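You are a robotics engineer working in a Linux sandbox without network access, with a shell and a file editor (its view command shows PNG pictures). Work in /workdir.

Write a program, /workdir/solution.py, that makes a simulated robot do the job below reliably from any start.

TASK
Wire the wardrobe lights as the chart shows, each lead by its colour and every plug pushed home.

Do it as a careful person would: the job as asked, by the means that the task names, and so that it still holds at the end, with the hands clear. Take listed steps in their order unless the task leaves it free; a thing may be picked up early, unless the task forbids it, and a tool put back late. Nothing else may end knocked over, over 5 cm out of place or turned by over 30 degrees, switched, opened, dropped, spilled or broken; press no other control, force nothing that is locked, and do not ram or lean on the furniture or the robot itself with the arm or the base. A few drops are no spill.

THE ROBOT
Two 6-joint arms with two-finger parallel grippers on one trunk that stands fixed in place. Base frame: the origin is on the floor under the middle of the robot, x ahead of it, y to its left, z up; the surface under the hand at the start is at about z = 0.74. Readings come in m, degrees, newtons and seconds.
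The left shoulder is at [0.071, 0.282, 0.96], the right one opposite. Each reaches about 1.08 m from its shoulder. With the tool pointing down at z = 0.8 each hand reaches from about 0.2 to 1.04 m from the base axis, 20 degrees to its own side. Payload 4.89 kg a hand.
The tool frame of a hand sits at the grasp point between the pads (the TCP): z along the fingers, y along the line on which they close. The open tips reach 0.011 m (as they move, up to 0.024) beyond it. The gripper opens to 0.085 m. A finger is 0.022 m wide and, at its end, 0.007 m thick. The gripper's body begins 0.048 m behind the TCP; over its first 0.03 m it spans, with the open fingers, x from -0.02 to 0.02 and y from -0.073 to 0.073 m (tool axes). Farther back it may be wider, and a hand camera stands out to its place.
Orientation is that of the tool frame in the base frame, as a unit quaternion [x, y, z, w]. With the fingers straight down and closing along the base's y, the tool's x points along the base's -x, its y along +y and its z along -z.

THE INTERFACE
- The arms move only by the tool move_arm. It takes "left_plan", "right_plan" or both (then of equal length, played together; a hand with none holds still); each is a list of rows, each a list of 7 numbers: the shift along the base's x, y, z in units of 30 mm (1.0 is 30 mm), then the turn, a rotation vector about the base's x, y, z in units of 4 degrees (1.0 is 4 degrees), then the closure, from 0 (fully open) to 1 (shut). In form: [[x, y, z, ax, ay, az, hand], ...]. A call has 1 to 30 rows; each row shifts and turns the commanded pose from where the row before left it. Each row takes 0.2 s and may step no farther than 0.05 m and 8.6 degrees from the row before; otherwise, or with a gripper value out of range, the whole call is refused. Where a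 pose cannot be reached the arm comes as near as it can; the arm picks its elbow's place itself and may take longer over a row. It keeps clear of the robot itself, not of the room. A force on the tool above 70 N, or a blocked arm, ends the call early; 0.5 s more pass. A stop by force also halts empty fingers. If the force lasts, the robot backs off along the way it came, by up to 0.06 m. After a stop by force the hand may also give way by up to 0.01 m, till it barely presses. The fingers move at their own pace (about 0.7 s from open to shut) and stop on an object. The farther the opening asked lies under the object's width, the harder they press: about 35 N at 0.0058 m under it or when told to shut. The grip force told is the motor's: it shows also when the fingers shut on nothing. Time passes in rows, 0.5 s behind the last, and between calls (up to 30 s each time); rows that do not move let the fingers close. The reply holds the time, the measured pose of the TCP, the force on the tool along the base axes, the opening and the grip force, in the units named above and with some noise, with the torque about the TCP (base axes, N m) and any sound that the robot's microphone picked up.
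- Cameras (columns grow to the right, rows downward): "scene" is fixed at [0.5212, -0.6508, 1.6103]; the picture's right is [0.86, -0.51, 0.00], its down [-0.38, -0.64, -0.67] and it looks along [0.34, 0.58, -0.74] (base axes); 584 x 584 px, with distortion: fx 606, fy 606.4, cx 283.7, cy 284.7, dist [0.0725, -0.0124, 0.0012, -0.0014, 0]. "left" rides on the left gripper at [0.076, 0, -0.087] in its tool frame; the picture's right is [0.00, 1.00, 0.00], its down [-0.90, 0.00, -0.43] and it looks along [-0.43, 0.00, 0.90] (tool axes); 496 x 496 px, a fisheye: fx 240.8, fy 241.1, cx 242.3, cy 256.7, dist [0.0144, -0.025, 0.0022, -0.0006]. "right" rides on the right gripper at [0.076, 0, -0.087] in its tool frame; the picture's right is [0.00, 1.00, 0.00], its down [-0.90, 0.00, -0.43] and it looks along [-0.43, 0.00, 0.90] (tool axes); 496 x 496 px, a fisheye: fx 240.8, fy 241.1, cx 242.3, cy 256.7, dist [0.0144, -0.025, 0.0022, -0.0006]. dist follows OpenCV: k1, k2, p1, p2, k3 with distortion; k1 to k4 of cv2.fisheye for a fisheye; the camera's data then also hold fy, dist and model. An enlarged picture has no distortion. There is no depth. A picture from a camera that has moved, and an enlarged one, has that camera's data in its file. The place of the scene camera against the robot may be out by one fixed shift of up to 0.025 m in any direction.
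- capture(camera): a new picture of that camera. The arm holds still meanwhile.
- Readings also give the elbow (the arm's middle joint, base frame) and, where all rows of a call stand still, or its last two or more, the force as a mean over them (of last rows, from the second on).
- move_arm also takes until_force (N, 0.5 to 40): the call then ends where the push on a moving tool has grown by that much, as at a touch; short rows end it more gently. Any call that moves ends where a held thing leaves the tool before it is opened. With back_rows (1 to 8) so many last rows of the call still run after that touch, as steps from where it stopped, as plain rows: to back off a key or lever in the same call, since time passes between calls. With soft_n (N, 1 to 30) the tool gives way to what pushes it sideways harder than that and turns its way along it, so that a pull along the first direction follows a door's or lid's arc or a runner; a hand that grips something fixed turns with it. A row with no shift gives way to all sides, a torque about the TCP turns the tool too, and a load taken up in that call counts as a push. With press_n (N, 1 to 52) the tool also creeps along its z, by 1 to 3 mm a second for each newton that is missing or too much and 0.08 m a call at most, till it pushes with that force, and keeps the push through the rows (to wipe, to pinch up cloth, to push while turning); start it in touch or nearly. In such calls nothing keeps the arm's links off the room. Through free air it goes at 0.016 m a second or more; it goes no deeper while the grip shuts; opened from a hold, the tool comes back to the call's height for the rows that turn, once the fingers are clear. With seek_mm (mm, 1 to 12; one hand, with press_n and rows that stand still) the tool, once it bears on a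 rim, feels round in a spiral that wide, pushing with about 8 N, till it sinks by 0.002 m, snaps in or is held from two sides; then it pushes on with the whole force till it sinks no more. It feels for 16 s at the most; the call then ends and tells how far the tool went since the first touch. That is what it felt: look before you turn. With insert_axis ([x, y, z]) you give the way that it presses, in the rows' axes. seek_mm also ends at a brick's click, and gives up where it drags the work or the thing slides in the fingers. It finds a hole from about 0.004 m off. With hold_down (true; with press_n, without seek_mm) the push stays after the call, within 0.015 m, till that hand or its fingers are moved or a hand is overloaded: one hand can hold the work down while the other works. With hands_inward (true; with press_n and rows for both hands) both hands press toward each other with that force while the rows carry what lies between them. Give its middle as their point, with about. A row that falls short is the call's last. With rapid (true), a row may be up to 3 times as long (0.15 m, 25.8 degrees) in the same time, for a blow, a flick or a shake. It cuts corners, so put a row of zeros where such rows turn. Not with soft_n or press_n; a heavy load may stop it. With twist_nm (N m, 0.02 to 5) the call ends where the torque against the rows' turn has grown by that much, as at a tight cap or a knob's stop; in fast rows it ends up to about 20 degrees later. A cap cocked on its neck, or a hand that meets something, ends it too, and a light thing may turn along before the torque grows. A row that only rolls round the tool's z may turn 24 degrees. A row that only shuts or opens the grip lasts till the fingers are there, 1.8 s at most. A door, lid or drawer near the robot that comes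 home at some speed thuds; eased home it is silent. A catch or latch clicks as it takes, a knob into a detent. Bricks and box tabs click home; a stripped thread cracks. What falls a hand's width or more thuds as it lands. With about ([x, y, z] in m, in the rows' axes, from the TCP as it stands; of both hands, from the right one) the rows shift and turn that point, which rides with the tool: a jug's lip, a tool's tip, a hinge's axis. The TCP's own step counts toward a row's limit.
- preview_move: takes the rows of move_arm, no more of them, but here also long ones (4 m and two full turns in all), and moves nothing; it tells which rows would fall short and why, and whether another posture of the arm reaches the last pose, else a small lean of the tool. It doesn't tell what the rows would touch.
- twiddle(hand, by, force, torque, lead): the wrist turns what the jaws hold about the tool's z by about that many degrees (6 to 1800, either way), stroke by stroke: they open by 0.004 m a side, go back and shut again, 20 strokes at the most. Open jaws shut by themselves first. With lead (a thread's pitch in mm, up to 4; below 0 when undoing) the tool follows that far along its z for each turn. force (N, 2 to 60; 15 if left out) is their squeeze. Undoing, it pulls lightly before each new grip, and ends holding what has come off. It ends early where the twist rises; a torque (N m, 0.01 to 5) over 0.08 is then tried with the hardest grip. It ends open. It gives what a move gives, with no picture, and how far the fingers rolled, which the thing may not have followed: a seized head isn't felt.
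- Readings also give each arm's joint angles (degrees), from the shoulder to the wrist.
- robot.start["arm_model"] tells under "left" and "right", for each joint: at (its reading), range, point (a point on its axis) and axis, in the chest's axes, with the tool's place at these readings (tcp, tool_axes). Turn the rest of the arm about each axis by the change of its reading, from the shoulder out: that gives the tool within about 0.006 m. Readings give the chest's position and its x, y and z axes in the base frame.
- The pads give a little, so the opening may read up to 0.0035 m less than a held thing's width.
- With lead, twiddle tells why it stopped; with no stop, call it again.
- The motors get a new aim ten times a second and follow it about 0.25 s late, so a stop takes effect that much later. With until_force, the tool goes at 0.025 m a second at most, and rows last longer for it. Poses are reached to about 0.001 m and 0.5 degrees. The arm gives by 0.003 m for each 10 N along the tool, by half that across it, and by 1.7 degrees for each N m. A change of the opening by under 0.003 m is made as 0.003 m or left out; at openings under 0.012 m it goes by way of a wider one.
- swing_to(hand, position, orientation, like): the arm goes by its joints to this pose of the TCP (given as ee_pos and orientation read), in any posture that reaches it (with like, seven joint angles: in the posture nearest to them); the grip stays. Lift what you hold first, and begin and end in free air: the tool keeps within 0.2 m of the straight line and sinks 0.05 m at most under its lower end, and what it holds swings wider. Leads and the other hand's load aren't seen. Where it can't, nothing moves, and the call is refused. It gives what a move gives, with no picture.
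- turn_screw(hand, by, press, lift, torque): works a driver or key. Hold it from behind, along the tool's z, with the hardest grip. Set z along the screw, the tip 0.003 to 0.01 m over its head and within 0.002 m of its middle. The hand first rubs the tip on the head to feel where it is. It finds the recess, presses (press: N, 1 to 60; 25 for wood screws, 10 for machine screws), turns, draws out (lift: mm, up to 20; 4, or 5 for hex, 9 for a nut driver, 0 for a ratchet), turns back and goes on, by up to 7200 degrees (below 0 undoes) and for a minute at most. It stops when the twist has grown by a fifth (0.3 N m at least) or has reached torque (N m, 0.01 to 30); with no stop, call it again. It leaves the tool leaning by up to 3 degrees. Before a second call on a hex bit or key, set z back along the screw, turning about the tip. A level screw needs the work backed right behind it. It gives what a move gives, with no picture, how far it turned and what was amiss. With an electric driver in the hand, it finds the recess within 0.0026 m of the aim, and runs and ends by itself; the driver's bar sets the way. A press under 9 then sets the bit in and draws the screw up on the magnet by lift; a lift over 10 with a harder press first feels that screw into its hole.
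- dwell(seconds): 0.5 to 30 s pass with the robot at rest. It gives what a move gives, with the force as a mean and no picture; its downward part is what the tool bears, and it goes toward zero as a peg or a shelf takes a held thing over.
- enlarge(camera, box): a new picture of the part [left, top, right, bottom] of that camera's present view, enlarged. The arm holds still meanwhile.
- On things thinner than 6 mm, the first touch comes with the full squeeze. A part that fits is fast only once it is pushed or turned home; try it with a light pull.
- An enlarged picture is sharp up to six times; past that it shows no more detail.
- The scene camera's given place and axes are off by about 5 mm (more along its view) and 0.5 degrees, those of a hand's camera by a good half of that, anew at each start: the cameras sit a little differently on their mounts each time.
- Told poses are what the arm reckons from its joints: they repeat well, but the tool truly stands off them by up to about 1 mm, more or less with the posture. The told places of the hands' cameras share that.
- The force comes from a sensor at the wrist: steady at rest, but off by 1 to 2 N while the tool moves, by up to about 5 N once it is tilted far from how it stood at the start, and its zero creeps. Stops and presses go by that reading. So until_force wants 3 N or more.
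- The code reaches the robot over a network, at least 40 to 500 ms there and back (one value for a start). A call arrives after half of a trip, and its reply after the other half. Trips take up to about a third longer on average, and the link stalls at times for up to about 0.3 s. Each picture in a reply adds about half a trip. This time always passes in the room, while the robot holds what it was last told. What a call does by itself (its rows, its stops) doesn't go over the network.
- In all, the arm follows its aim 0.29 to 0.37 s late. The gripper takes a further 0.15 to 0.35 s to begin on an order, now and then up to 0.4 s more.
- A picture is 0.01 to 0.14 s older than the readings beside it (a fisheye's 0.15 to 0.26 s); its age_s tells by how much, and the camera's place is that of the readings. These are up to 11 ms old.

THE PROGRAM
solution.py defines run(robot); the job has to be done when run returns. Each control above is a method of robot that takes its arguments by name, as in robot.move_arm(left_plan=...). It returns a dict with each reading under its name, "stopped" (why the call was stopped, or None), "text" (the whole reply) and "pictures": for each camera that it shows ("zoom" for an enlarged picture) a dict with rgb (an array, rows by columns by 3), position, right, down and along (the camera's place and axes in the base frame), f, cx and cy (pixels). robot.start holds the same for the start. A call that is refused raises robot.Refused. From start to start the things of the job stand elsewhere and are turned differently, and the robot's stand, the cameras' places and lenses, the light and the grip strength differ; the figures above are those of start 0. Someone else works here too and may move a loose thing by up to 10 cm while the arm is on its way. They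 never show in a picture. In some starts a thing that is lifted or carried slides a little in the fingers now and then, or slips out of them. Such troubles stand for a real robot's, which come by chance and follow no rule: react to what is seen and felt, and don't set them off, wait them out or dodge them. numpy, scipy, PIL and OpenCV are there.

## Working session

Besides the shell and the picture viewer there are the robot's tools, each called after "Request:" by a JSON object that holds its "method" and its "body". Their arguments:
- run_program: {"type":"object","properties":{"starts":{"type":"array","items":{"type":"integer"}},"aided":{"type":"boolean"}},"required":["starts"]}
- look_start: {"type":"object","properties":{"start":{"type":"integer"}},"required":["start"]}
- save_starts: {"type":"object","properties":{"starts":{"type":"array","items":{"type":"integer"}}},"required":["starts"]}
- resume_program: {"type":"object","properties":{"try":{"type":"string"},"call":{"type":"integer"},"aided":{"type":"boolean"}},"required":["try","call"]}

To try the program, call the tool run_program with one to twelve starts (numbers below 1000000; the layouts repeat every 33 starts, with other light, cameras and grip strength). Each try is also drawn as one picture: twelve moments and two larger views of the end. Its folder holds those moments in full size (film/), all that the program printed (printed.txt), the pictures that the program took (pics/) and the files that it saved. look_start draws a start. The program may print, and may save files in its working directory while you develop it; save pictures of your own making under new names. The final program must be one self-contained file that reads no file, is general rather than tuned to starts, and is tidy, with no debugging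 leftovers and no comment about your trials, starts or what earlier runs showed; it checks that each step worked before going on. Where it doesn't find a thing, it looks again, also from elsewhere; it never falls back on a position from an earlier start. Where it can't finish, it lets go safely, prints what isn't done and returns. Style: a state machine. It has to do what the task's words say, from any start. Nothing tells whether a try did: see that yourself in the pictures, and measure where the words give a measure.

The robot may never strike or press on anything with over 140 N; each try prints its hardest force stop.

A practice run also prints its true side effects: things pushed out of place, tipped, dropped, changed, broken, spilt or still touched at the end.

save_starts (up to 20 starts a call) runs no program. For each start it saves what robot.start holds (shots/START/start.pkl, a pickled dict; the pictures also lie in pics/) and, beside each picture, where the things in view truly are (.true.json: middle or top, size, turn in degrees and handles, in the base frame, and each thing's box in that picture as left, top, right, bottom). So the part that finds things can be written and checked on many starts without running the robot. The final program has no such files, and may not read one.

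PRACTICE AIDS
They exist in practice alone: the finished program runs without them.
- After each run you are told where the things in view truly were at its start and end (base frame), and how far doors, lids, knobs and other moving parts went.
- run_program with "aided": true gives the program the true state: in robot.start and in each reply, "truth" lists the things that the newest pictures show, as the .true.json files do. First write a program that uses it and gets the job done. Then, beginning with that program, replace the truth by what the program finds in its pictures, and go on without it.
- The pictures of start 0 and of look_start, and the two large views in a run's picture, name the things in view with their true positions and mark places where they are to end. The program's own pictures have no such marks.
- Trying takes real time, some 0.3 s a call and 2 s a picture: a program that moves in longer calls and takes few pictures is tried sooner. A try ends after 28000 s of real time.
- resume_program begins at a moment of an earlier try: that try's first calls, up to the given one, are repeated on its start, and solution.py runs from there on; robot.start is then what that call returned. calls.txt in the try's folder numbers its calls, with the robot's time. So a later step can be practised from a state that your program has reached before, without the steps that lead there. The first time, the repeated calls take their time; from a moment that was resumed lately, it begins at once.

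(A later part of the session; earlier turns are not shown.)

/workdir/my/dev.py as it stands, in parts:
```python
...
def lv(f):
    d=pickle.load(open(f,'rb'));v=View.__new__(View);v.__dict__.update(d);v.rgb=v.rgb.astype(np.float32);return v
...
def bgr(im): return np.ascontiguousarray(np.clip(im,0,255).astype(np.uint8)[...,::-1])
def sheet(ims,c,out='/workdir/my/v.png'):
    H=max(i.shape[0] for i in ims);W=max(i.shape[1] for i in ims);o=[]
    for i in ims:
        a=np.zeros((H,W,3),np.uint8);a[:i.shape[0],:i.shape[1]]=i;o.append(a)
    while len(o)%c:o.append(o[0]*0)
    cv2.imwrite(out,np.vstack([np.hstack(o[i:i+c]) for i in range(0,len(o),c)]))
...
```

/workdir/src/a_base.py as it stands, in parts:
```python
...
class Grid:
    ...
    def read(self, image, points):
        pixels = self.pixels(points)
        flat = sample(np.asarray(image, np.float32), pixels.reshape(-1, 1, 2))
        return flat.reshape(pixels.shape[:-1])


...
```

Request:
{"method": "run_program", "body": {"starts": [3,6,8,16,20,24], "aided": true}}

```text
start 3: the program ran to its end; ended at 600 s after 314 calls; force stops 0; side effects: none; picture: runs/009_start3/film.png
truly, at the start (base frame, m): red lead middle [0.977, 0.336, 0.743]; red plug middle [1.085, 0.411, 0.746], turned -88.0 degrees; red plug middle [1.089, 0.267, 0.746], turned -88.0 degrees; black lead middle [0.674, 0.35, 0.743]; black plug middle [0.8, 0.388, 0.746], turned -106.0 degrees; black plug middle [0.76, 0.249, 0.746], turned -106.0 degrees; yellow lead middle [0.674, -0.258, 0.743]; yellow plug middle [0.761, -0.159, 0.746], turned -75.0 degrees; yellow plug middle [0.799, -0.298, 0.746], turned -74.0 degrees; blue lead middle [0.878, -0.434, 0.743]; blue plug middle [0.957, -0.328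, 0.746], turned -70.0 degrees; blue plug middle [1.007, -0.463, 0.746], turned -70.0 degrees
truly, at the end (base frame, m): red lead middle [0.794, 0.113, 0.748]; red plug middle [0.845, 0.135, 0.77], turned -90.0 degrees; red plug middle [0.845, 0.237, 0.746], turned -5.0 degrees; black lead middle [0.735, 0.051, 0.753]; black plug middle [0.845, 0.085, 0.769], turned -90.0 degrees; black plug middle [0.845, 0.027, 0.769], turned -89.0 degrees; yellow lead middle [0.74, -0.118, 0.753]; yellow plug middle [0.844, -0.02, 0.77], turned -89.0 degrees; yellow plug middle [0.845, -0.215, 0.77], turned -90.0 degrees; blue lead middle [0.734, -0.109, 0.754]; blue plug middle [0.845, -0.067, 0.769], turned -90.0 degrees; blue plug middle [0.844, -0.15, 0.77], turned -90.0 degrees
Not done: no plug is home in sockets [1], counted from the left.

start 6: the program ran to its end; ended at 884 s after 382 calls; force stops 0; side effects: none; picture: runs/009_start6/film.png
truly, at the start (base frame, m): red lead middle [0.909, 0.374, 0.743]; red plug middle [1.036, 0.411, 0.746], turned -107.0 degrees; red plug middle [0.994, 0.273, 0.746], turned -107.0 degrees; black lead middle [0.704, 0.16, 0.743]; black plug middle [0.78, 0.268, 0.746], turned -68.0 degrees; black plug middle [0.834, 0.134, 0.746], turned -68.0 degrees; yellow lead middle [0.642, -0.271, 0.741]; yellow plug middle [0.772, -0.25, 0.746], turned -114.0 degrees; yellow plug middle [0.713, -0.382, 0.746], turned -114.0 degrees; blue lead middle [0.979, -0.373, 0.743]; blue plug middle [1.107, -0.335, 0.746], turned -106.0 degrees; blue plug middle [1.063, -0.472, 0.746], turned -107.0 degrees
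truly, at the end (base frame, m): red lead middle [0.735, 0.118, 0.754]; red plug middle [0.845, 0.155, 0.77], turned -90.0 degrees; red plug middle [0.845, 0.085, 0.77], turned -90.0 degrees; black lead middle [0.735, 0.001, 0.754]; black plug middle [0.845, 0.035, 0.77], turned -90.0 degrees; black plug middle [0.845, -0.023, 0.77], turned -90.0 degrees; yellow lead middle [0.74, -0.167, 0.753]; yellow plug middle [0.845, -0.07, 0.77], turned -89.0 degrees; yellow plug middle [0.845, -0.265, 0.77], turned -90.0 degrees; blue lead middle [0.734, -0.159, 0.758]; blue plug middle [0.844, -0.2, 0.77], turned 90.0 degrees; blue plug middle [0.845, -0.117, 0.769], turned 90.0 degrees
All eight plugs are home.

start 8: the program ran to its end; ended at 1369 s after 624 calls; force stops 0; side effects: none; picture: runs/009_start8/film.png
truly, at the start (base frame, m): red lead middle [0.932, 0.271, 0.743]; red plug middle [1.043, 0.309, 0.746], turned -96.0 degrees; red plug middle [1.028, 0.165, 0.746], turned -96.0 degrees; black lead middle [0.674, 0.292, 0.743]; black plug middle [0.793, 0.348, 0.746], turned -98.0 degrees; black plug middle [0.773, 0.206, 0.746], turned -98.0 degrees; yellow lead middle [0.717, -0.353, 0.744]; yellow plug middle [0.765, -0.231, 0.746], turned -55.0 degrees; yellow plug middle [0.849, -0.348, 0.747], turned -55.0 degrees; blue lead middle [0.843, -0.384, 0.743]; blue plug middle [0.965, -0.336, 0.746], turned -102.0 degrees; blue plug middle [0.936, -0.477, 0.746], turned -102.0 degrees
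truly, at the end (base frame, m): red lead middle [0.689, 0.147, 0.754]; red plug middle [0.795, 0.155, 0.77], turned -90.0 degrees; red plug middle [0.796, 0.085, 0.77], turned -90.0 degrees; black lead middle [0.685, 0.002, 0.754]; black plug middle [0.795, 0.035, 0.77], turned -90.0 degrees; black plug middle [0.795, -0.023, 0.769], turned -90.0 degrees; yellow lead middle [0.722, -0.354, 0.751]; yellow plug middle [0.795, -0.265, 0.77], turned -89.0 degrees; yellow plug middle [0.797, -0.315, 0.746], turned -12.0 degrees; blue lead middle [0.646, -0.241, 0.754]; blue plug middle [0.757, -0.291, 0.751], turned 109.0 degrees; blue plug middle [0.72, -0.198, 0.754], turned 16.0 degrees
Not done: no plug is home in sockets [5, 6, 7], counted from the left.

start 16: the program ran to its end; ended at 796 s after 439 calls; force stops 0; side effects: none; picture: runs/009_start16/film.png
truly, at the start (base frame, m): red lead middle [0.859, 0.219, 0.743]; red plug middle [0.888, 0.281, 0.746], turned -51.0 degrees; red plug middle [0.979, 0.169, 0.746], turned -51.0 degrees; black lead middle [0.587, 0.29, 0.741]; black plug middle [0.67, 0.393, 0.746], turned -72.0 degrees; black plug middle [0.714, 0.256, 0.746], turned -72.0 degrees; yellow lead middle [0.663, -0.412, 0.743]; yellow plug middle [0.783, -0.356, 0.746], turned -98.0 degrees; yellow plug middle [0.763, -0.499, 0.746], turned -98.0 degrees; blue lead middle [0.892, -0.388, 0.743]; blue plug middle [1.022, -0.362, 0.746], turned -112.0 degrees; blue plug middle [0.968, -0.496, 0.746], turned -112.0 degrees
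truly, at the end (base frame, m): red lead middle [0.736, 0.132, 0.76]; red plug middle [0.795, 0.085, 0.77], turned -92.0 degrees; red plug middle [0.747, 0.164, 0.749], turned 90.0 degrees; black lead middle [0.685, 0.002, 0.754]; black plug middle [0.795, 0.035, 0.77], turned -90.0 degrees; black plug middle [0.795, -0.023, 0.769], turned -90.0 degrees; yellow lead middle [0.69, -0.167, 0.753]; yellow plug middle [0.795, -0.07, 0.77], turned -90.0 degrees; yellow plug middle [0.795, -0.265, 0.77], turned -90.0 degrees; blue lead middle [0.684, -0.159, 0.754]; blue plug middle [0.795, -0.117, 0.77], turned -90.0 degrees; blue plug middle [0.795, -0.2, 0.77], turned -90.0 degrees
Not done: no plug is home in sockets [1], counted from the left.

start 20: the program ran to its end; ended at 1121 s after 541 calls; force stops 0; side effects: none; picture: runs/009_start20/film.png
truly, at the start (base frame, m): red lead middle [0.813, 0.479, 0.743]; red plug middle [0.889, 0.557, 0.746], turned -76.0 degrees; red plug middle [0.925, 0.417, 0.746], turned -76.0 degrees; black lead middle [0.66, 0.481, 0.743]; black plug middle [0.775, 0.546, 0.747], turned -94.0 degrees; black plug middle [0.766, 0.402, 0.746], turned -94.0 degrees; yellow lead middle [0.803, -0.32, 0.743]; yellow plug middle [0.844, -0.194, 0.746], turned -52.0 degrees; yellow plug middle [0.933, -0.307, 0.746], turned -53.0 degrees; blue lead middle [0.872, -0.298, 0.744]; blue plug middle [0.932, -0.18, 0.746], turned -61.0 degrees; blue plug middle [1.003, -0.305, 0.746], turned -58.0 degrees
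truly, at the end (base frame, m): red lead middle [0.687, 0.339, 0.747]; red plug middle [0.742, 0.49, 0.746], turned -24.0 degrees; red plug middle [0.796, 0.235, 0.77], turned -89.0 degrees; black lead middle [0.695, 0.173, 0.757]; black plug middle [0.795, 0.127, 0.769], turned -91.0 degrees; black plug middle [0.795, 0.185, 0.77], turned -90.0 degrees; yellow lead middle [0.69, -0.02, 0.752]; yellow plug middle [0.796, 0.08, 0.77], turned -90.0 degrees; yellow plug middle [0.794, -0.115, 0.77], turned -90.0 degrees; blue lead middle [0.696, 0.001, 0.754]; blue plug middle [0.795, -0.05, 0.769], turned -90.0 degrees; blue plug middle [0.795, 0.033, 0.769], turned -90.0 degrees
Not done: no plug is home in sockets [1], counted from the left.

start 24: the program ran to its end; ended at 594 s after 318 calls; force stops 0; side effects: none; picture: runs/009_start24/film.png
truly, at the start (base frame, m): red lead middle [0.994, 0.25, 0.747]; red plug middle [1.031, 0.289, 0.746], turned -49.0 degrees; red plug middle [1.112, 0.325, 0.746], turned -3.0 degrees; black lead middle [0.713, 0.362, 0.743]; black plug middle [0.842, 0.388, 0.746], turned -112.0 degrees; black plug middle [0.788, 0.254, 0.746], turned -112.0 degrees; yellow lead middle [0.685, -0.298, 0.743]; yellow plug middle [0.816, -0.311, 0.746], turned -129.0 degrees; yellow plug middle [0.726, -0.423, 0.746], turned -128.0 degrees; blue lead middle [0.959, -0.432, 0.743]; blue plug middle [1.053, -0.341, 0.746], turned -79.0 degrees; blue plug middle [1.081, -0.482, 0.746], turned -79.0 degrees
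truly, at the end (base frame, m): red lead middle [0.781, 0.077, 0.76]; red plug middle [0.843, 0.084, 0.769], turned -88.0 degrees; red plug middle [0.849, 0.127, 0.75], turned 111.0 degrees; black lead middle [0.735, 0.002, 0.754]; black plug middle [0.846, 0.035, 0.77], turned -90.0 degrees; black plug middle [0.845, -0.023, 0.77], turned -90.0 degrees; yellow lead middle [0.741, -0.167, 0.753]; yellow plug middle [0.846, -0.07, 0.77], turned -90.0 degrees; yellow plug middle [0.845, -0.265, 0.77], turned -90.0 degrees; blue lead middle [0.734, -0.158, 0.755]; blue plug middle [0.845, -0.117, 0.77], turned -90.0 degrees; blue plug middle [0.845, -0.2, 0.77], turned -90.0 degrees
Not done: no plug is home in sockets [1], counted from the left.
```

```bash
cd /workdir && tail -qn1 runs/009_*/log.txt; cat > my/lg.sh <<'EOF'
#!/bin/bash
# lg.sh run pattern : log from the first line matching the pattern
awk -v p="$2" 'f||$0~p{f=1;print}' /workdir/runs/$1/log.txt | awk '/^    view/{printf " v%s",$2;next}{printf "\n%s",$0}' | sed 's/stopped in row//; s/the force on the tool changed by as much as was asked.*; the[a-z ]*/F/; s/  */ /g' | cut -c1-${4:-170} | head -${3:-70}
EOF
chmod +x my/lg.sh; my/lg.sh 009_start3 "search red s1" 60; my/lg.sh 009_start24 "search red s1" 60
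```

```text
real 746 clock 796.3
real 1069 clock 1121.0
real 578 clock 593.5
real 549 clock 599.9
real 769 clock 883.5
real 1325 clock 1368.8

search red s1 try1 t=418 call=214 v44
 spotted [array([225.3, 264.9, 0. ]), array([222. , 406.9, 0. ])]
inspect red s1 try1 t=421 call=216 v45
 fit 1 [229. 264.7 6.5] [ 1.2 0. -5.2] 1.0 err [-2.4 1. 0. ] -1 tilt 90 v46
 fit 1 [225.5 408.3 6.5] [ 1.8 0. -0.5] 1.0 err [-2.5 0.5 0. ] -0 tilt 90
grasp red s1 try1 t=426 call=220 v47
 fit 2 [227. 408.5 5.3] [ 1.7 -0.5 -1. ] 0.99 err [-1.1 0.7 -1.2] -0 tilt 90
 fit 2 [225.6 408.4 6.6] [ 1.5 0. -1. ] 0.92 err [-2.4 0.6 0.1] -0 tilt 90
 fit 1 [226.6 408.6 5.7] [ 1.8 -0.1 -0.2] 1.0 err [-1.4 0.8 -0.8] -0 tilt 90
 w 0.0131 at [211.2 408.1 27.5] 1 30 [-1.9 -0.5 -0.7]
carry red s1 try1 t=435 call=226
 w 0.0127 at [-50.5 132.9 51.3] 0 30 [-2.5 -0.2 -0.9]
insert red s1 try1 t=468 call=229 v48
 INHAND true-est [ 1.8 -0.8 0.1] 1.0 90
 mouth [-0. 0.5 0.1]
 fit 1 [-36. 132.8 30.4] [0.3 0. 0. ] 0.0 err [-1.8 0.8 -0.1] -1 tilt 90
put_down red s1 try1 t=468 call=230
search red s1 try2 t=477 call=234 v49
 spotted [array([-91.2, 176.4, 40. ]), array([-10.8, 242.1, 80. ])]
inspect red s1 try2 t=479 call=236 v50
 fit 1 [-90. 176.4 6.5] [38.1 0. -0.2] 1.0 err [-1.9 0. -1. ] 0 tilt 90
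grasp red s1 try2 t=482 call=238 v51
 fit 2 [-89.8 177.1 6.1] [38.4 0.8 1. ] 0.95 err [-1.7 0.8 -1.4] 0 tilt 90
 fit 2 [-90. 176.9 6.6] [38.3 0. 1. ] 0.96 err [-2. 0.6 -0.9] 0 tilt 90
 fit 1 [-89.5 177.4 5.9] [38.2 -0. 0.2] 1.0 err [-1.5 1. -1.6] 0 tilt 90
 w 0.0131 at [-98. 170.4 27.2] 38 18 [-1.1 -0.3 -0.9]
carry red s1 try2 t=492 call=244
 w 0.0131 at [-46.1 133. 50.9] 0 18 [-1.2 -0.2 -0.8]
insert red s1 try2 t=504 call=247 v52
 INHAND true-est [ 1.7 -1. 0.3] 1.0 90
 mouth [-0. 0.5 0.1]
 fit 1 [-36. 132.7 29.8] [0.3 0. 0. ] 0.6 err [-1.7 0.7 -0.7] -1 tilt 90
 AFTER true-est [ 1.8 -0.7 0.6]
 push True -1.4:-0 0.1:-1 1.5:1 3.5:3 4.1:6 5.6:9 7.7:8 9.3:8! 9.3:0 [-0.5 0.1 -0.6]
confirm red s1 try2 t=522 call=260 v53
 fit 1 [-14.4 132.9 30. ] [0.8 0. 0.8] 0.93 err [-1.1 -0. -0.5] 1 tilt 90
search red s0 try1 t=524 call=262 v54
 spotted [array([-14.9, 234.1, 90. ])]
inspect red s0 try1 t=527 call=264 v55
 fit 1 [-13.6 234.6 6.5] [84.8 0. -0.1] 1.0 err [-0.8 -0.4 0. ] -0 tilt 90
fetch red s0 try1 t=529 call=266
search red s0 try2 t=529 call=266 v56
 spotted [array([-14.9, 232.1, 80. ])]
inspect red s0 try2 t=532 call=268 v57
 fit 1 [-13.6 234.3 6.5] [84.8 0. -0.1] 1.0 err [-0.8 -0.7 0. ] -0 tilt 90
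fetch red s0 try2 t=535 call=270
search red s0 try3 t=535 call=270 v58
 spotted [array([-12.9, 234.1, 80. ])]
inspect red s0 try3 t=538 call=272 v59
 fit 1 [-13.6 234.4 6.5] [84.8 0. 0. ] 1.0 err [-0.8 -0.5 0. ] -0 tilt 90
fetch red s0 try3 t=541 call=274
search red s0 try4 t=541 call=274 v60
 spotted [array([-14.9, 234.1, 80. ])]
inspect red s0 try4 t=543 call=276 v61
 fit 1 [-13.8 234.3 6.5] [84.9 0. 0.4] 1.0 err [-1. -0.6 0. ] -0 tilt 90
fetch red s0 try4 t=546 call=278
search red s0 try5 t=546 call=278 v62
 spotted [array([-14.9, 234.1, 80. ])]
inspect red s0 try5 t=549 call=280 v63

search red s1 try1 t=251 call=137 v30
 spotted [array([171.3, 331.3, 40. ])]
inspect red s1 try1 t=254 call=139 v31
 fit 1 [172.7 335.3 6.5] [38.2 0. 19.1] 0.6 err [-0.6 -1.1 0.8] -3 tilt 90
grasp red s1 try1 t=257 call=141 v32
 fit 2 [172.2 334.8 9.4] [37.1 6.5 27.7] 0.53 err [-1. -1.6 3.7] -4 tilt 90
 fit 2 [172.1 334.7 8.8] [36.8 0. 27.7] 0.48 err [-1.2 -1.7 3.1] -4 tilt 90
 fit 1 [172.2 333.1 8.7] [33.2 0. 29.5] 0.4 err [-1.1 -3.3 3. ] -8 tilt 90
 w 0.0137 at [162.2 326.2 30.7] 37 24 [-0.6 0.7 3.6]
carry red s1 try1 t=267 call=147
 w 0.0029 at [-48.9 133.3 52.5] 0 24 [-1.5 0.4 1.6]
put_down red s1 try1 t=294 call=150
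search red s1 try2 t=297 call=152 v33
 spotted [array([-100.9, 280.4, 60. ]), array([-11.3, 170. , 60. ])]
inspect red s1 try2 t=300 call=154 v34
 fit 1 [-100.9 281.7 6.5] [64.6 0. 0.2] 1.0 err [-0.9 0.2 0.8] -0 tilt 90
grasp red s1 try2 t=302 call=156 v35
 fit 2 [-101. 282.1 4.8] [64.6 1.2 0.5] 0.99 err [-1.1 0.6 -0.9] -0 tilt 90
 fit 2 [-101.5 280.9 6.6] [64.4 0. 0.5] 0.96 err [-1.6 -0.6 0.9] -1 tilt 90
 fit 1 [-101.3 281.5 5.7] [64.5 -0. 0.2] 1.0 err [-1.4 -0. 0. ] -1 tilt 90
 w 0.013 at [-106.1 272. 27.4] 64 18 [-0.9 0.7 0.1]
carry red s1 try2 t=313 call=162
 w 0.0133 at [-46. 132.8 51.1] 1 18 [-1.8 0.6 1.9]
insert red s1 try2 t=328 call=165 v36
 INHAND true-est [ 1.5 -0.5 -0.5] 1.0 90
 mouth [-0. 0.5 -0.3]
 fit 1 [-36. 132.7 29.8] [0.2 0. 0. ] 1.0 err [-1.5 0.5 0.1] -1 tilt 90
 AFTER true-est [ 1.6 -0.5 -0.2]
 push True -2.6:-0 -0.5:-1 1.0:2 2.0:6 3.5:9 3.8:12 4.9:17 5.3:21 6.5:24 7.3:28 7.8:30 9.0:31 12.4:29 12.7:33 13.9:34 14.2:40 14.2:44 14.5:50 14.5:-0 [ 0.1 -0.5 -5.6]
confirm red s1 try2 t=360 call=188 v37
 fit 1 [-15.5 132.6 30. ] [ 1.1 0. -1.4] 0.85 err [-0. 0.4 1.3] -1 tilt 94
search red s0 try1 t=362 call=190 v38
 spotted [array([ -7.3, 172. , 100. ])]
inspect red s0 try1 t=365 call=192 v39
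 fit 1 [ -9.7 175.3 6.5] [111. 0. 0.1] 1.0 err [-0.4 0.2 -3.2] -90 tilt 108
fetch red s0 try1 t=368 call=194
search red s0 try2 t=368 call=194 v40
 spotted [array([ -7.3, 172. , 100. ])]
inspect red s0 try2 t=370 call=196 v41
 fit 1 [ -9.8 175. 6.5] [111.1 0. 0.6] 1.0 err [-0.5 -0.1 -3.2] -90 tilt 108
fetch red s0 try2 t=373 call=198
search red s0 try3 t=373 call=198 v42
 spotted [array([ -7.3, 172. , 100. ])]
inspect red s0 try3 t=376 call=200 v43
 fit 1 [ -9.7 175.1 6.5] [110.8 0. 0.2] 1.0 err [-0.3 0. -3.2] -90 tilt 108
fetch red s0 try3 t=379 call=202
search red s0 try4 t=379 call=202 v44
 spotted [array([ -7.3, 172. , 100. ])]
inspect red s0 try4 t=382 call=204 v45
 fit 1 [ -9.7 175. 6.5] [110.8 0. 0. ] 0.99 err [-0.4 -0.1 -3.2] -90 tilt 108
fetch red s0 try4 t=384 call=206
search red s0 try5 t=384 call=206 v46
 spotted [array([ -7.3, 172. , 100. ])]
inspect red s0 try5 t=387 call=208 v47
 fit 1 [ -9.6 175.1 6.5] [111. 0. 0.3] 1.0 err [-0.2 -0. -3.2] -90 tilt 108
fetch red s0 try5 t=390 call=210
search red s0 try6 t=390 call=210 v48
 spotted [array([ -7.3, 172. , 100. ])]
inspect red s0 try6 t=393 call=212 v49
```

```bash
cd /workdir && ls runs/009_start3/film runs/009_start3/pics | head -30; python3 - <<'EOF'
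import cv2,numpy as np
ims=[cv2.imread(f'/workdir/runs/009_start{s}/film.png')[600:1000,120:520] for s in (3,6,8,16,20,24)]
ims=[cv2.resize(i,None,fx=1.5,fy=1.5,interpolation=cv2.INTER_CUBIC) for i in ims]
cv2.imwrite('/workdir/my/v.png',np.vstack([np.hstack(ims[:3]),np.hstack(ims[3:])]))
EOF
```

```text
runs/009_start3/film:
00_0s.png
01_31s.png
02_56s.png
03_87s.png
04_111s.png
05_143s.png
06_193s.png
07_249s.png
08_315s.png
09_391s.png
10_489s.png
11_600s.png

runs/009_start3/pics:
000_left.json
000_left.png
000_right.json
000_right.png
000_scene.json
000_scene.png
002_left.json
002_left.png
004_right.json
004_right.png
008_zoom.json
008_zoom.png
010_zoom.json
010_zoom.png
013_zoom.json
```

View /workdir/my/v.png

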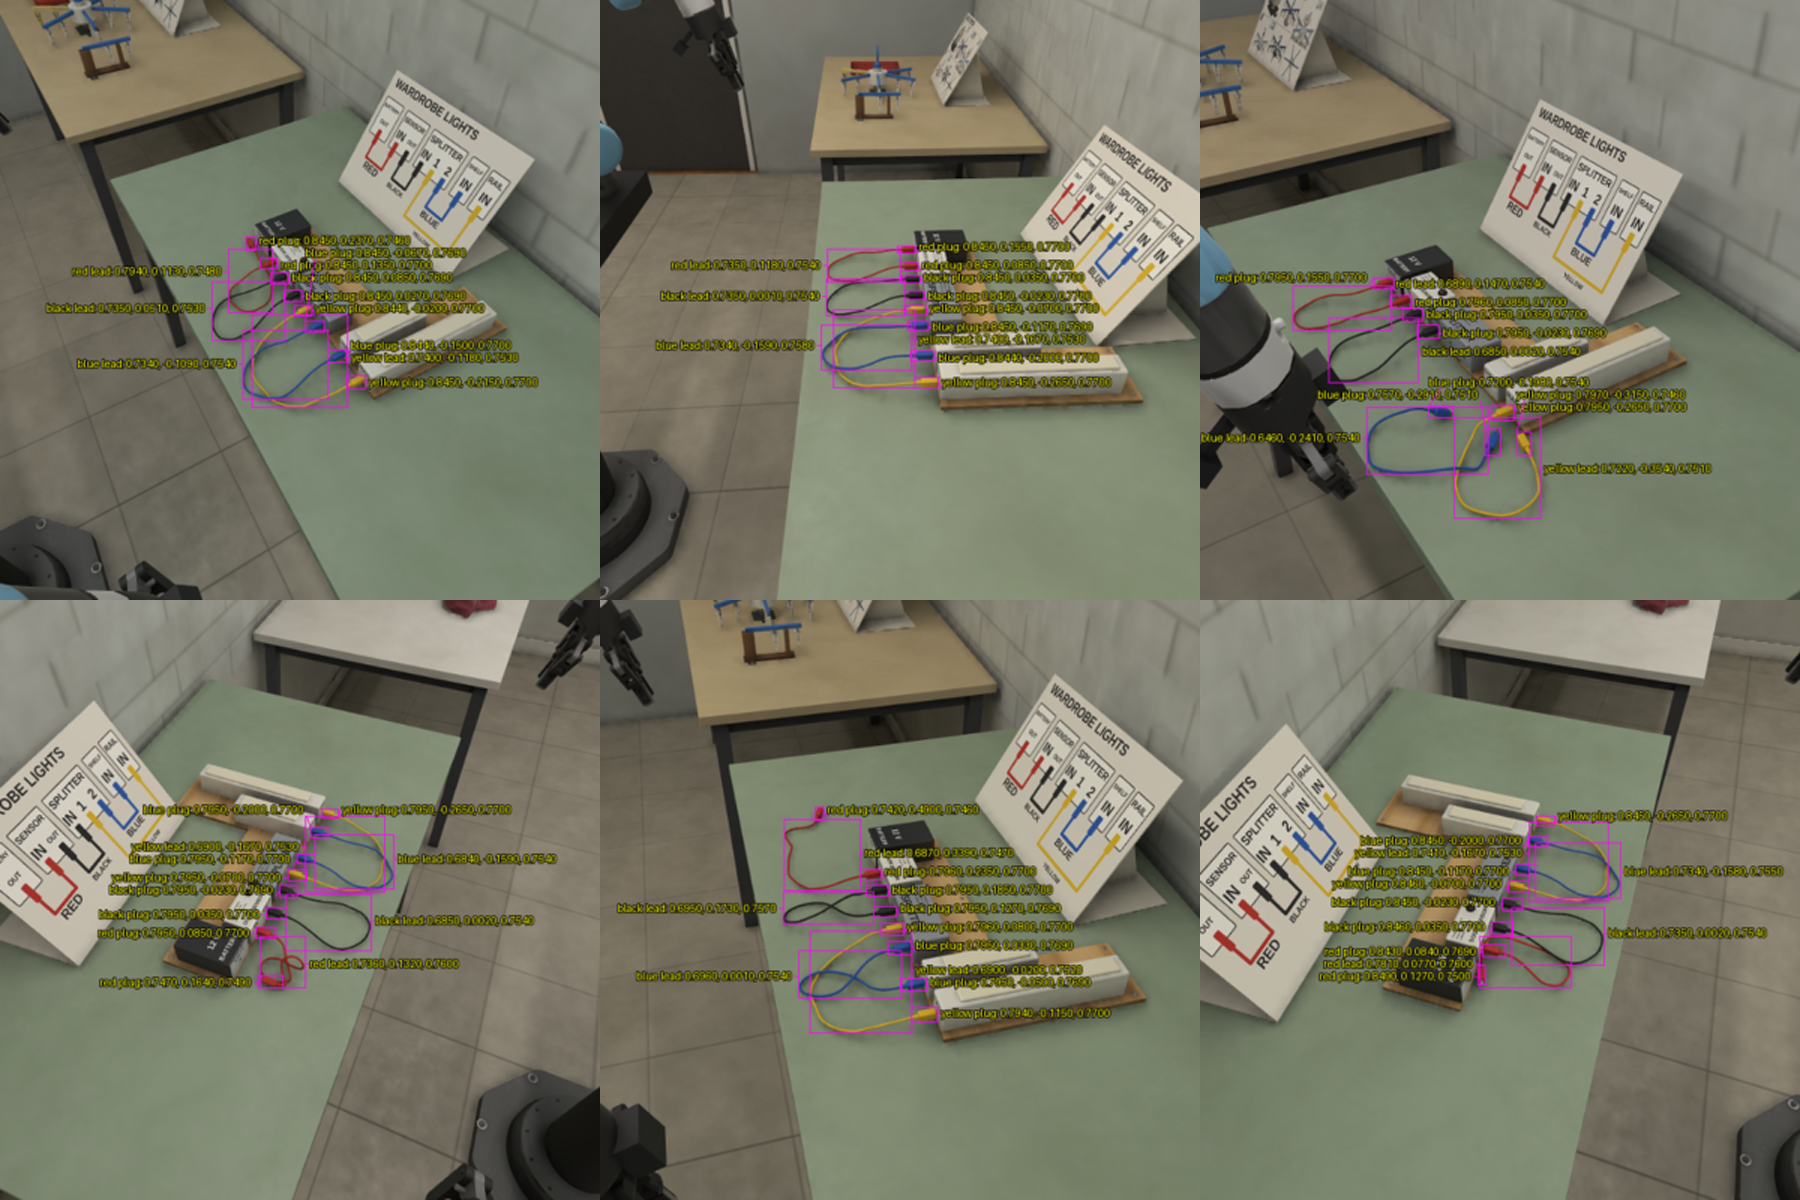

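```bash
cd /workdir && cat > my/sv.py <<'EOF'
# sv.py cols scale run:n,n,n ... -> montage of logged views
exec(open('/workdir/my/dev.py').read())
ims=[];sc=float(sys.argv[2])
for a in sys.argv[3:]:
    r,ns=a.split(':')
    for n in ns.split(','):
        f=glob.glob(f'/workdir/runs/{r}/v{int(n):03d}_*')[0];v=lv(f)
        im=cv2.resize(bgr(255*(v.rgb/255)**0.8),None,fx=sc,fy=sc,interpolation=cv2.INTER_AREA)
        cv2.putText(im,r[4:]+' '+f.split('/')[-1][1:-4],(3,14),0,0.45,(0,255,255),1);ims.append(im)
sheet(ims,int(sys.argv[1]),'/workdir/my/v2.png')
EOF
python3 my/sv.py 5 0.75 009_start3:48,49,52,54,55 009_start24:31,32,33,38,39
```

```text
(no output)
```

View /workdir/my/v2.png

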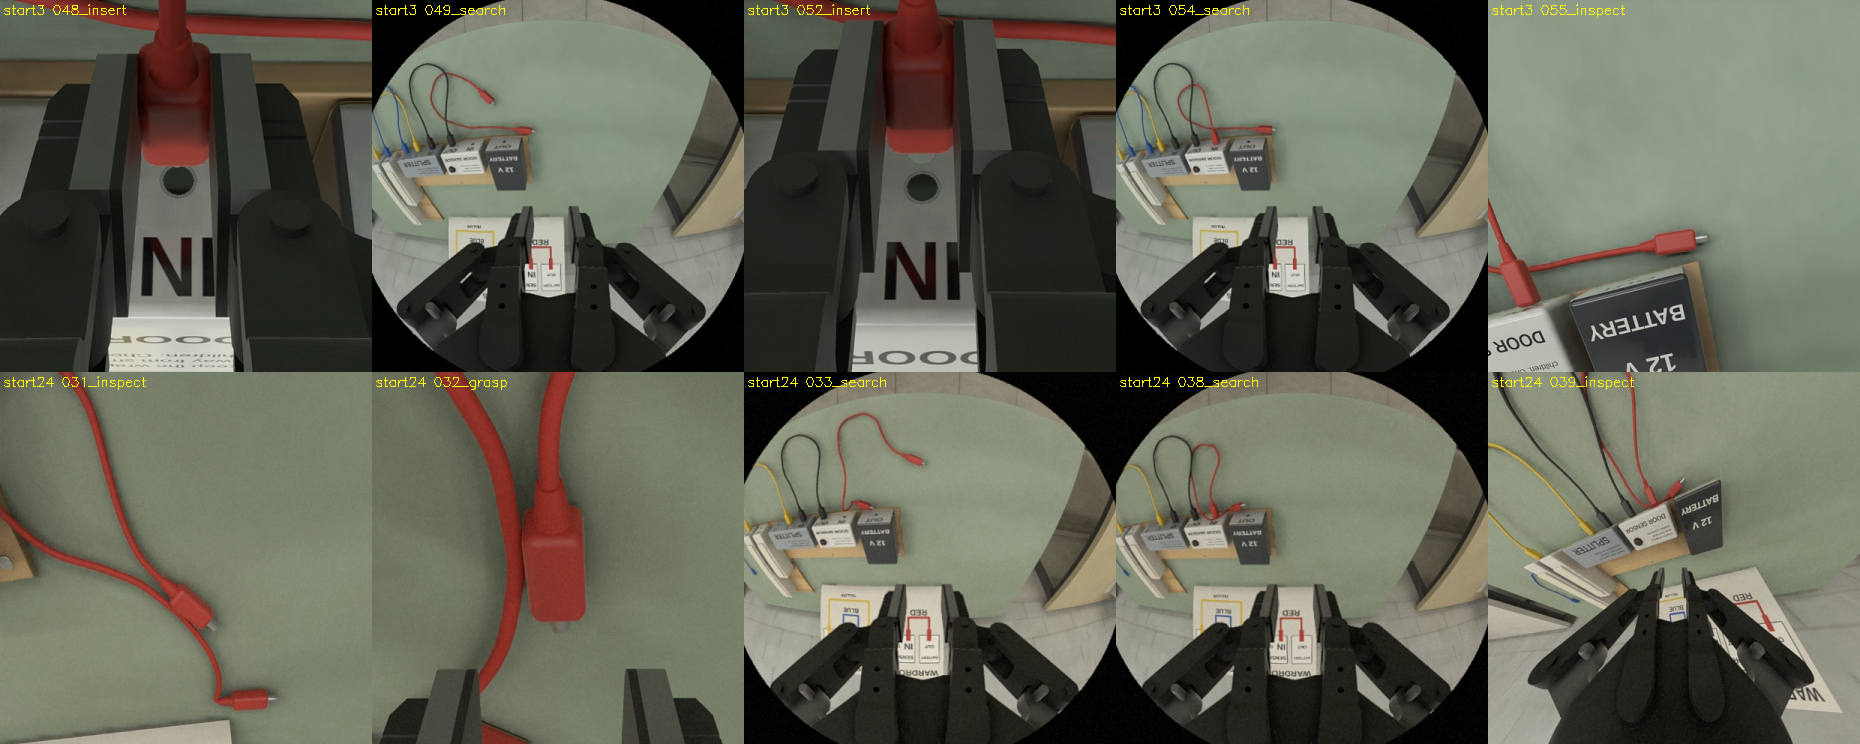

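```bash
cd /workdir && f(){ grep -vE "^    (fit|INHAND|AFTER|mouth)" runs/$1/log.txt | awk '/^    view/{printf " v%s",$2;next}/^(inspect|grasp|carry|insert|confirm|fetch|put_down|reseat)/{printf " | %s",$1;next}/^    /{printf " %s",$0;next}{printf "\n%s",$0}' | sed 's/stopped in row//g; s/(left hand): the force on the tool changed by as much as was asked; the [a-z ]*/F/g; s/(right hand): the force on the tool changed by as much as was asked; the [a-z ]*/F/g; s/array(//g; s/  */ /g' | cut -c1-${2:-420}; }; declare -f f > my/f.sh; f 009_start8 | head -48
```

```text
survey None sNone try t=0 call=0 v1 v2
calibrate None sNone try t=5 call=4 v3 v4 v5 v6 v7 v8 board [807.6 -47.4 740.7] -0.2 [[ 2.8, -2.6, -1.4]), [-1.5, 0.1, -1.6])] ['yellow', 'black', 'blue', 'red']
read_chart None sNone try t=31 call=18 v9
search yellow s4 try1 t=39 call=22 v10 spotted [[ -45.4, -182.2, 40. ]), [ 37.1, -299.9, 40. ])] | inspect v11 | grasp v12 w 0.0129 at [ -52.5 -189.1 27.3] 35 17 [-0.7 0.2 0.8] | carry w 0.0129 at [-45.5 -22.5 51.1] 0 18 [-0.1 0.6 -0.2] | insert v13 | put_down
search yellow s4 try2 t=83 call=40 v14 spotted [[-89.9, -20.3, 40. ]), [ 27. , -283.9, -10. ])] | inspect v15 | grasp v16 w 0.0129 at [-95. -27. 27.6] 43 18 [-0.3 0.3 0.7] | carry w 0.0131 at [-45. -22. 51.5] 0 18 [-0.3 0.4 0.4] | insert v17 | put_down
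search yellow s4 try3 t=120 call=58 v18 spotted [[-91.9, -20.3, 40. ]), [ 29. , -283.9, -10. ])] | inspect v19 v20 | fetch v21
search yellow s4 try4 t=164 call=75 v22 spotted [[ 11., -294., 50.]), [ -40.9, -322.1, 0. ])] | inspect v23 | grasp v24 w 0.0136 at [ 7.1 -302.2 27.9] 51 18 [-0.1 1.3 3. ] | carry w 0.0131 at [-46.4 -21.9 51.4] 0 18 [-0.5 0.6 0.5] | insert v25 | put_down
search yellow s4 try5 t=215 call=93 v26 spotted [[-89.9, -18.3, 40. ]), [ -31. , -292.1, -30. ])] | inspect v27 | grasp v28 w 0.0131 at [-94.5 -24.9 27.6] 40 18 [-0.3 0.4 1. ] | carry w 0.0131 at [-46.5 -21.6 50.9] 0 18 [-0.1 0.3 0.4] | insert v29 | put_down
search yellow s4 try6 t=252 call=111 v30 spotted [[-89.9, -18.3, 40. ]), [ -31. , -270.1, -20. ])] | inspect v31 v32 | fetch v33
search yellow s4 try7 t=295 call=128 v34 spotted [[ -14.9, -298.1, 50. ]), [ -52.9, -316.2, 10. ])] | inspect v35 | grasp v36 w 0.0131 at [ -18. -307.4 27.7] 56 18 [0. 0.4 1.8] | carry w 0.0129 at [-45.6 -21.9 51.5] 0 18 [-0.2 0.4 0.3] | insert v37 | put_down
search yellow s4 try8 t=345 call=146 v38 spotted [[-89.9, -16.3, 40. ]), [ -54.9, -298.2, -30. ])] | inspect v39 | grasp v40 w 0.0129 at [-95.9 -24.2 28. ] 41 18 [-0.2 0.5 0.8] | carry w 0.0129 at [-46.5 -22.6 51.3] 0 18 [0.2 0.6 0.5] | insert v41 | put_down
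search yellow s4 try9 t=383 call=164 v42 spotted [[-91.9, -22.3, 30. ]), [ -53. , -290.2, -30. ])] | inspect v43 v44 | fetch v45
search yellow s7 try1 t=426 call=181 v46 spotted [[ -28.9, -316.1, 60. ])] | inspect v47 | grasp v48 STOP 7 F[-0.3, 0.6, 1.8] w 0.026 at [ -32.8 -326.7 108.1] 59 18 [-0.2 0.9 0.3]
search yellow s7 try2 t=444 call=192 v49 spotted [[ -52.9, -308.2, 10. ]), [ -28.9, -316.1, 60. ])] | inspect v50 | grasp v51 w 0.0129 at [ -57.5 -309.2 27.1] 11 9 [0.5 0.8 1.2] | carry w 0.0129 at [ -45.3 -217.3 48.1] 0 18 [0. 0.6 0.7] | insert v52 push True -2.0:-0 0.5:0 2.0:0 4.1:1 5.5:5 6.9:6 7.8:9 8.8:12 10.5:14 11.3:16! 11.3:-2 [ 2.2 -1.2 -2.7] | confirm v53
search black s3 try1 t=506 call=224 v54 spotted [[-36.9, 251.9, -10. ]), [-19.4, 393.9, -10. ])] | inspect v55 | grasp v56 w 0.0131 at [-46.2 254.1 27.2] -8 18 [-1. -0.7 0. ] | carry w 0.0129 at [-44.9 25.6 50.5] 0 18 [-0.3 -0.9 -0.6] | insert v57 push True -2.0:0 0.3:-0 1.5:3 2.1:5 3.4:8 4.3:11 4.7:16 5.5:19 9.3:14! 9.3:1 [-0.6 -0.7 -3.2] | confirm v58
search black s2 try1 t=565 call=253 v59 spotted [[-47.1, 303.8, 50. ])] | inspect v60 | grasp v61 w 0.0129 at [-52.7 296.8 28. ] 49 18 [-1. -0.6 -0.5] | carry w 0.0129 at [-45.3 82.4 50.7] 0 18 [-1. -0.6 -0.7] | insert v62 push True -1.8:-0 0.4:-1 2.5:2 3.8:3 4.8:5 5.7:8 7.6:9 9.5:9! 9.6:1 [-0.8 0.9 -3.1] | confirm v63
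search blue s5 try1 t=629 call=282 v64 spotted [[ 125.5, -427.6, -10. ]), [ 161. , -285.4, 0. ])] | inspect v65 | grasp v66 w 0.0129 at [ 118.9 -427. 28. ] -8 18 [-0.1 0.5 0.7] | carry w 0.0129 at [-46.2 -68.7 51.7] 0 18 [-0.5 0.1 0.6] | insert v67 | put_down
search blue s5 try2 t=688 call=300 v68 spotted [[-89.8, -58.3, 30. ]), [ 104.9, -263.6, 0. ])] | inspect v69 | grasp v70 w 0.0129 at [-96.2 -63.7 27.4] 19 18 [-0.4 0.5 1. ] | carry w 0.0129 at [-45.1 -68.4 50.5] 0 18 [-0.2 0.5 0.8] | insert v71 | put_down
search blue s5 try3 t=725 call=318 v72 spotted [[-93.8, -64.3, 20. ]), [ 102.9, -263.6, 0. ])] | inspect v73 v74 | fetch v75
search blue s5 try4 t=766 call=335 v76 spotted [[ 61. , -273.8, 60. ]), [-125. , -276.4, 110. ])] | inspect v77 | grasp v78 w 0.0131 at [ 58.6 -281.7 26.9] 59 18 [-0.2 0.3 1. ] | carry w 0.0129 at [-45.7 -69.2 49.9] 0 18 [-0.2 0.6 0.5] | insert v79 | put_down
search blue s5 try5 t=818 call=353 v80 spotted [[-127.7, -96.5, 50. ]), [-187.4, -170.7, -50. ])] | inspect v81 | grasp v82 w 0.0131 at [-131.8 -103.9 29.1] 47 18 [-0.1 0.5 0.9] | carry w 0.0131 at [-46.2 -68.9 51.1] 0 18 [0. 0.3 0.7] | insert v83 | put_down
search blue s5 try6 t=857 call=371 v84 spotted [[-93.8, -68.3, -30. ]), [-169.4, -156.6, -70. ])] | inspect v85 v86 | fetch v87
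search blue s5 try7 t=900 call=388 v88 spotted [[-175.5, -146.6, 20. ]), [ -58.9, -300.2, 50. ])] | inspect v89 | grasp v90 w 0.0129 at [-184.1 -149.9 27.6] 12 18 [0.1 1.1 0.9] | carry w 0.0129 at [-46.4 -69.6 51.2] 0 18 [-0.1 0.6 0.5] | insert v91 | put_down
search blue s5 try8 t=940 call=406 v92 spotted [[-81.7, -88.3, 50. ]), [ -55. , -292.2, 30. ])] | inspect v93 | grasp v94 w 0.0131 at [-87.2 -99. 27.2] 49 18 [-0.3 0.6 1. ] | carry w 0.0129 at [-45.7 -69.5 50.1] 0 18 [-0.5 0.8 0.8] | insert v95 | put_down
search blue s5 try9 t=978 call=424 v96 spotted [[ -53. , -268.2, 20. ])] | inspect v97 | fetch v98 STOP 1 (right hand): the held thing left the tool; the commanded pose is now the [0.2, 0.9, 0.1] STOP 1 F[0.0, 0.8, 3.3]
search blue s6 try1 t=1005 call=438 v99 spotted [[-87.7, -74.3, 40. ]), [ -55.1, -242.2, 40. ])] | inspect v100 | grasp v101 w 0.0129 at [-92.2 -83. 27.2] 38 18 [0. 1. 1.1] | carry w 0.0129 at [ -46.1 -152. 50.7] 0 18 [0.1 0.8 0.7] | insert v102 | put_down
search blue s6 try2 t=1044 call=456 v103 spotted [[ -87.5, -148.3, -20. ]), [ -53.1, -242.2, 40. ])] | inspect v104 | grasp v105 w 0.026 at [ -98.9 -151.5 67. ] 0 18 [0.2 0.9 0.5]
search blue s6 try3 t=1054 call=463 v106 spotted [[ -87.5, -148.3, -20. ]), [ -53.1, -242.2, 40. ])] | inspect v107 v108 | fetch v109
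search blue s6 try4 t=1069 call=473 v110 spotted [[ -87.5, -148.3, -20. ]), [ -53.1, -242.2, 40. ])] | inspect v111 | grasp v112 w 0.0129 at [-100. -151.4 28. ] 0 19 [0.1 1. 1.1] | carry w 0.0129 at [ -46.1 -152. 51.2] 0 19 [0. 1.1 0.7] | insert v113 | put_down
search blue s6 try5 t=1107 call=492 v114 spotted [[ -85.5, -146.3, -20. ]), [ -51.1, -242.2, 40. ])] | inspect v115 | grasp v116 w 0.026 at [ -99.1 -149.2 68.1] -1 18 [-0.1 0.9 0.6]
search blue s6 try6 t=1117 call=499 v117 spotted [[ -85.5, -146.3, -20. ]), [ -51.1, -242.2, 40. ])] | inspect v118 v119 | fetch v120
search blue s6 try7 t=1133 call=509 v121 spotted [[ -85.5, -146.3, -20. ]), [ -51.1, -242.2, 40. ])] | inspect v122 | grasp v123 w 0.026 at [ -98.2 -149.9 67.1] -2 18 [-0.4 1.1 0.5]
search blue s6 try8 t=1146 call=517 v124 spotted [[ -85.5, -146.3, -20. ]), [ -51.1, -242.2, 40. ])] | inspect v125 | grasp v126 w 0.026 at [ -99.4 -149.5 67. ] -2 18 [-0.2 0.9 0.3]
search blue s6 try9 t=1158 call=525 v127 spotted [[ -85.5, -146.3, -20. ]), [ -51.1, -242.2, 40. ])] | inspect v128 v129 | fetch v130
search red s1 try1 t=1179 call=537 v131 spotted [[215.2, 212.8, -10. ]), [226.7, 354.8, -10. ])] | inspect v132 | grasp v133 w 0.0131 at [204.7 215.3 27.2] -6 24 [-0.9 -1. -0.7] | carry w 0.0129 at [-49.3 133.4 50.8] 0 24 [-1. -0.9 -0.8] | insert v134 push True -1.9:-0 -0.3:-0 1.3:2 2.6:4 4.0:7 5.1:10 7.5:8 9.7:8! 9.7:1 [-1. -0.1 -0.4] | confirm v135
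search red s0 try1 t=1249 call=565 v136 spotted [[ 94.8, 338.3, 20. ])] | inspect v137 | grasp v138 w 0.0129 at [ 88.6 337.8 27.5] 18 18 [-1.3 -0.5 -0.8] | carry w 0.0129 at [-45.4 203.5 51.6] 0 18 [-0.9 -0.7 -0.7] | insert v139 | put_down
search red s0 try2 t=1297 call=583 v140 spotted [[-90.7, 203.7, -10. ])] | inspect v141 | grasp v142 w 0.0131 at [-99.4 205.6 27. ] -5 18 [-0.8 -0.4 -0.3] | carry w 0.0129 at [-46. 202.9 50.5] 0 18 [-0.8 -0.4 -0.5] | insert v143 push True -1.6:-0 -0.1:0 1.0:3 1.8:8 3.2:8 3.6:13 4.7:17 7.3:17 8.6:17! 8.7:1 [-0.8 0.3 -1.1] | confirm v144
review red s0 try2 t=1347 call=612 | confirm v145
review red s0 try2 t=1349 call=614 | confirm v146
review red s1 try1 t=1351 call=616 | confirm v147
review black s2 try1 t=1353 call=618 | confirm v148
review black s3 try1 t=1355 call=620 | confirm v149
review yellow s7 try2 t=1364 call=623
finish yellow s7 try2 t=1364 call=623
real 1325 clock 1368.8
```

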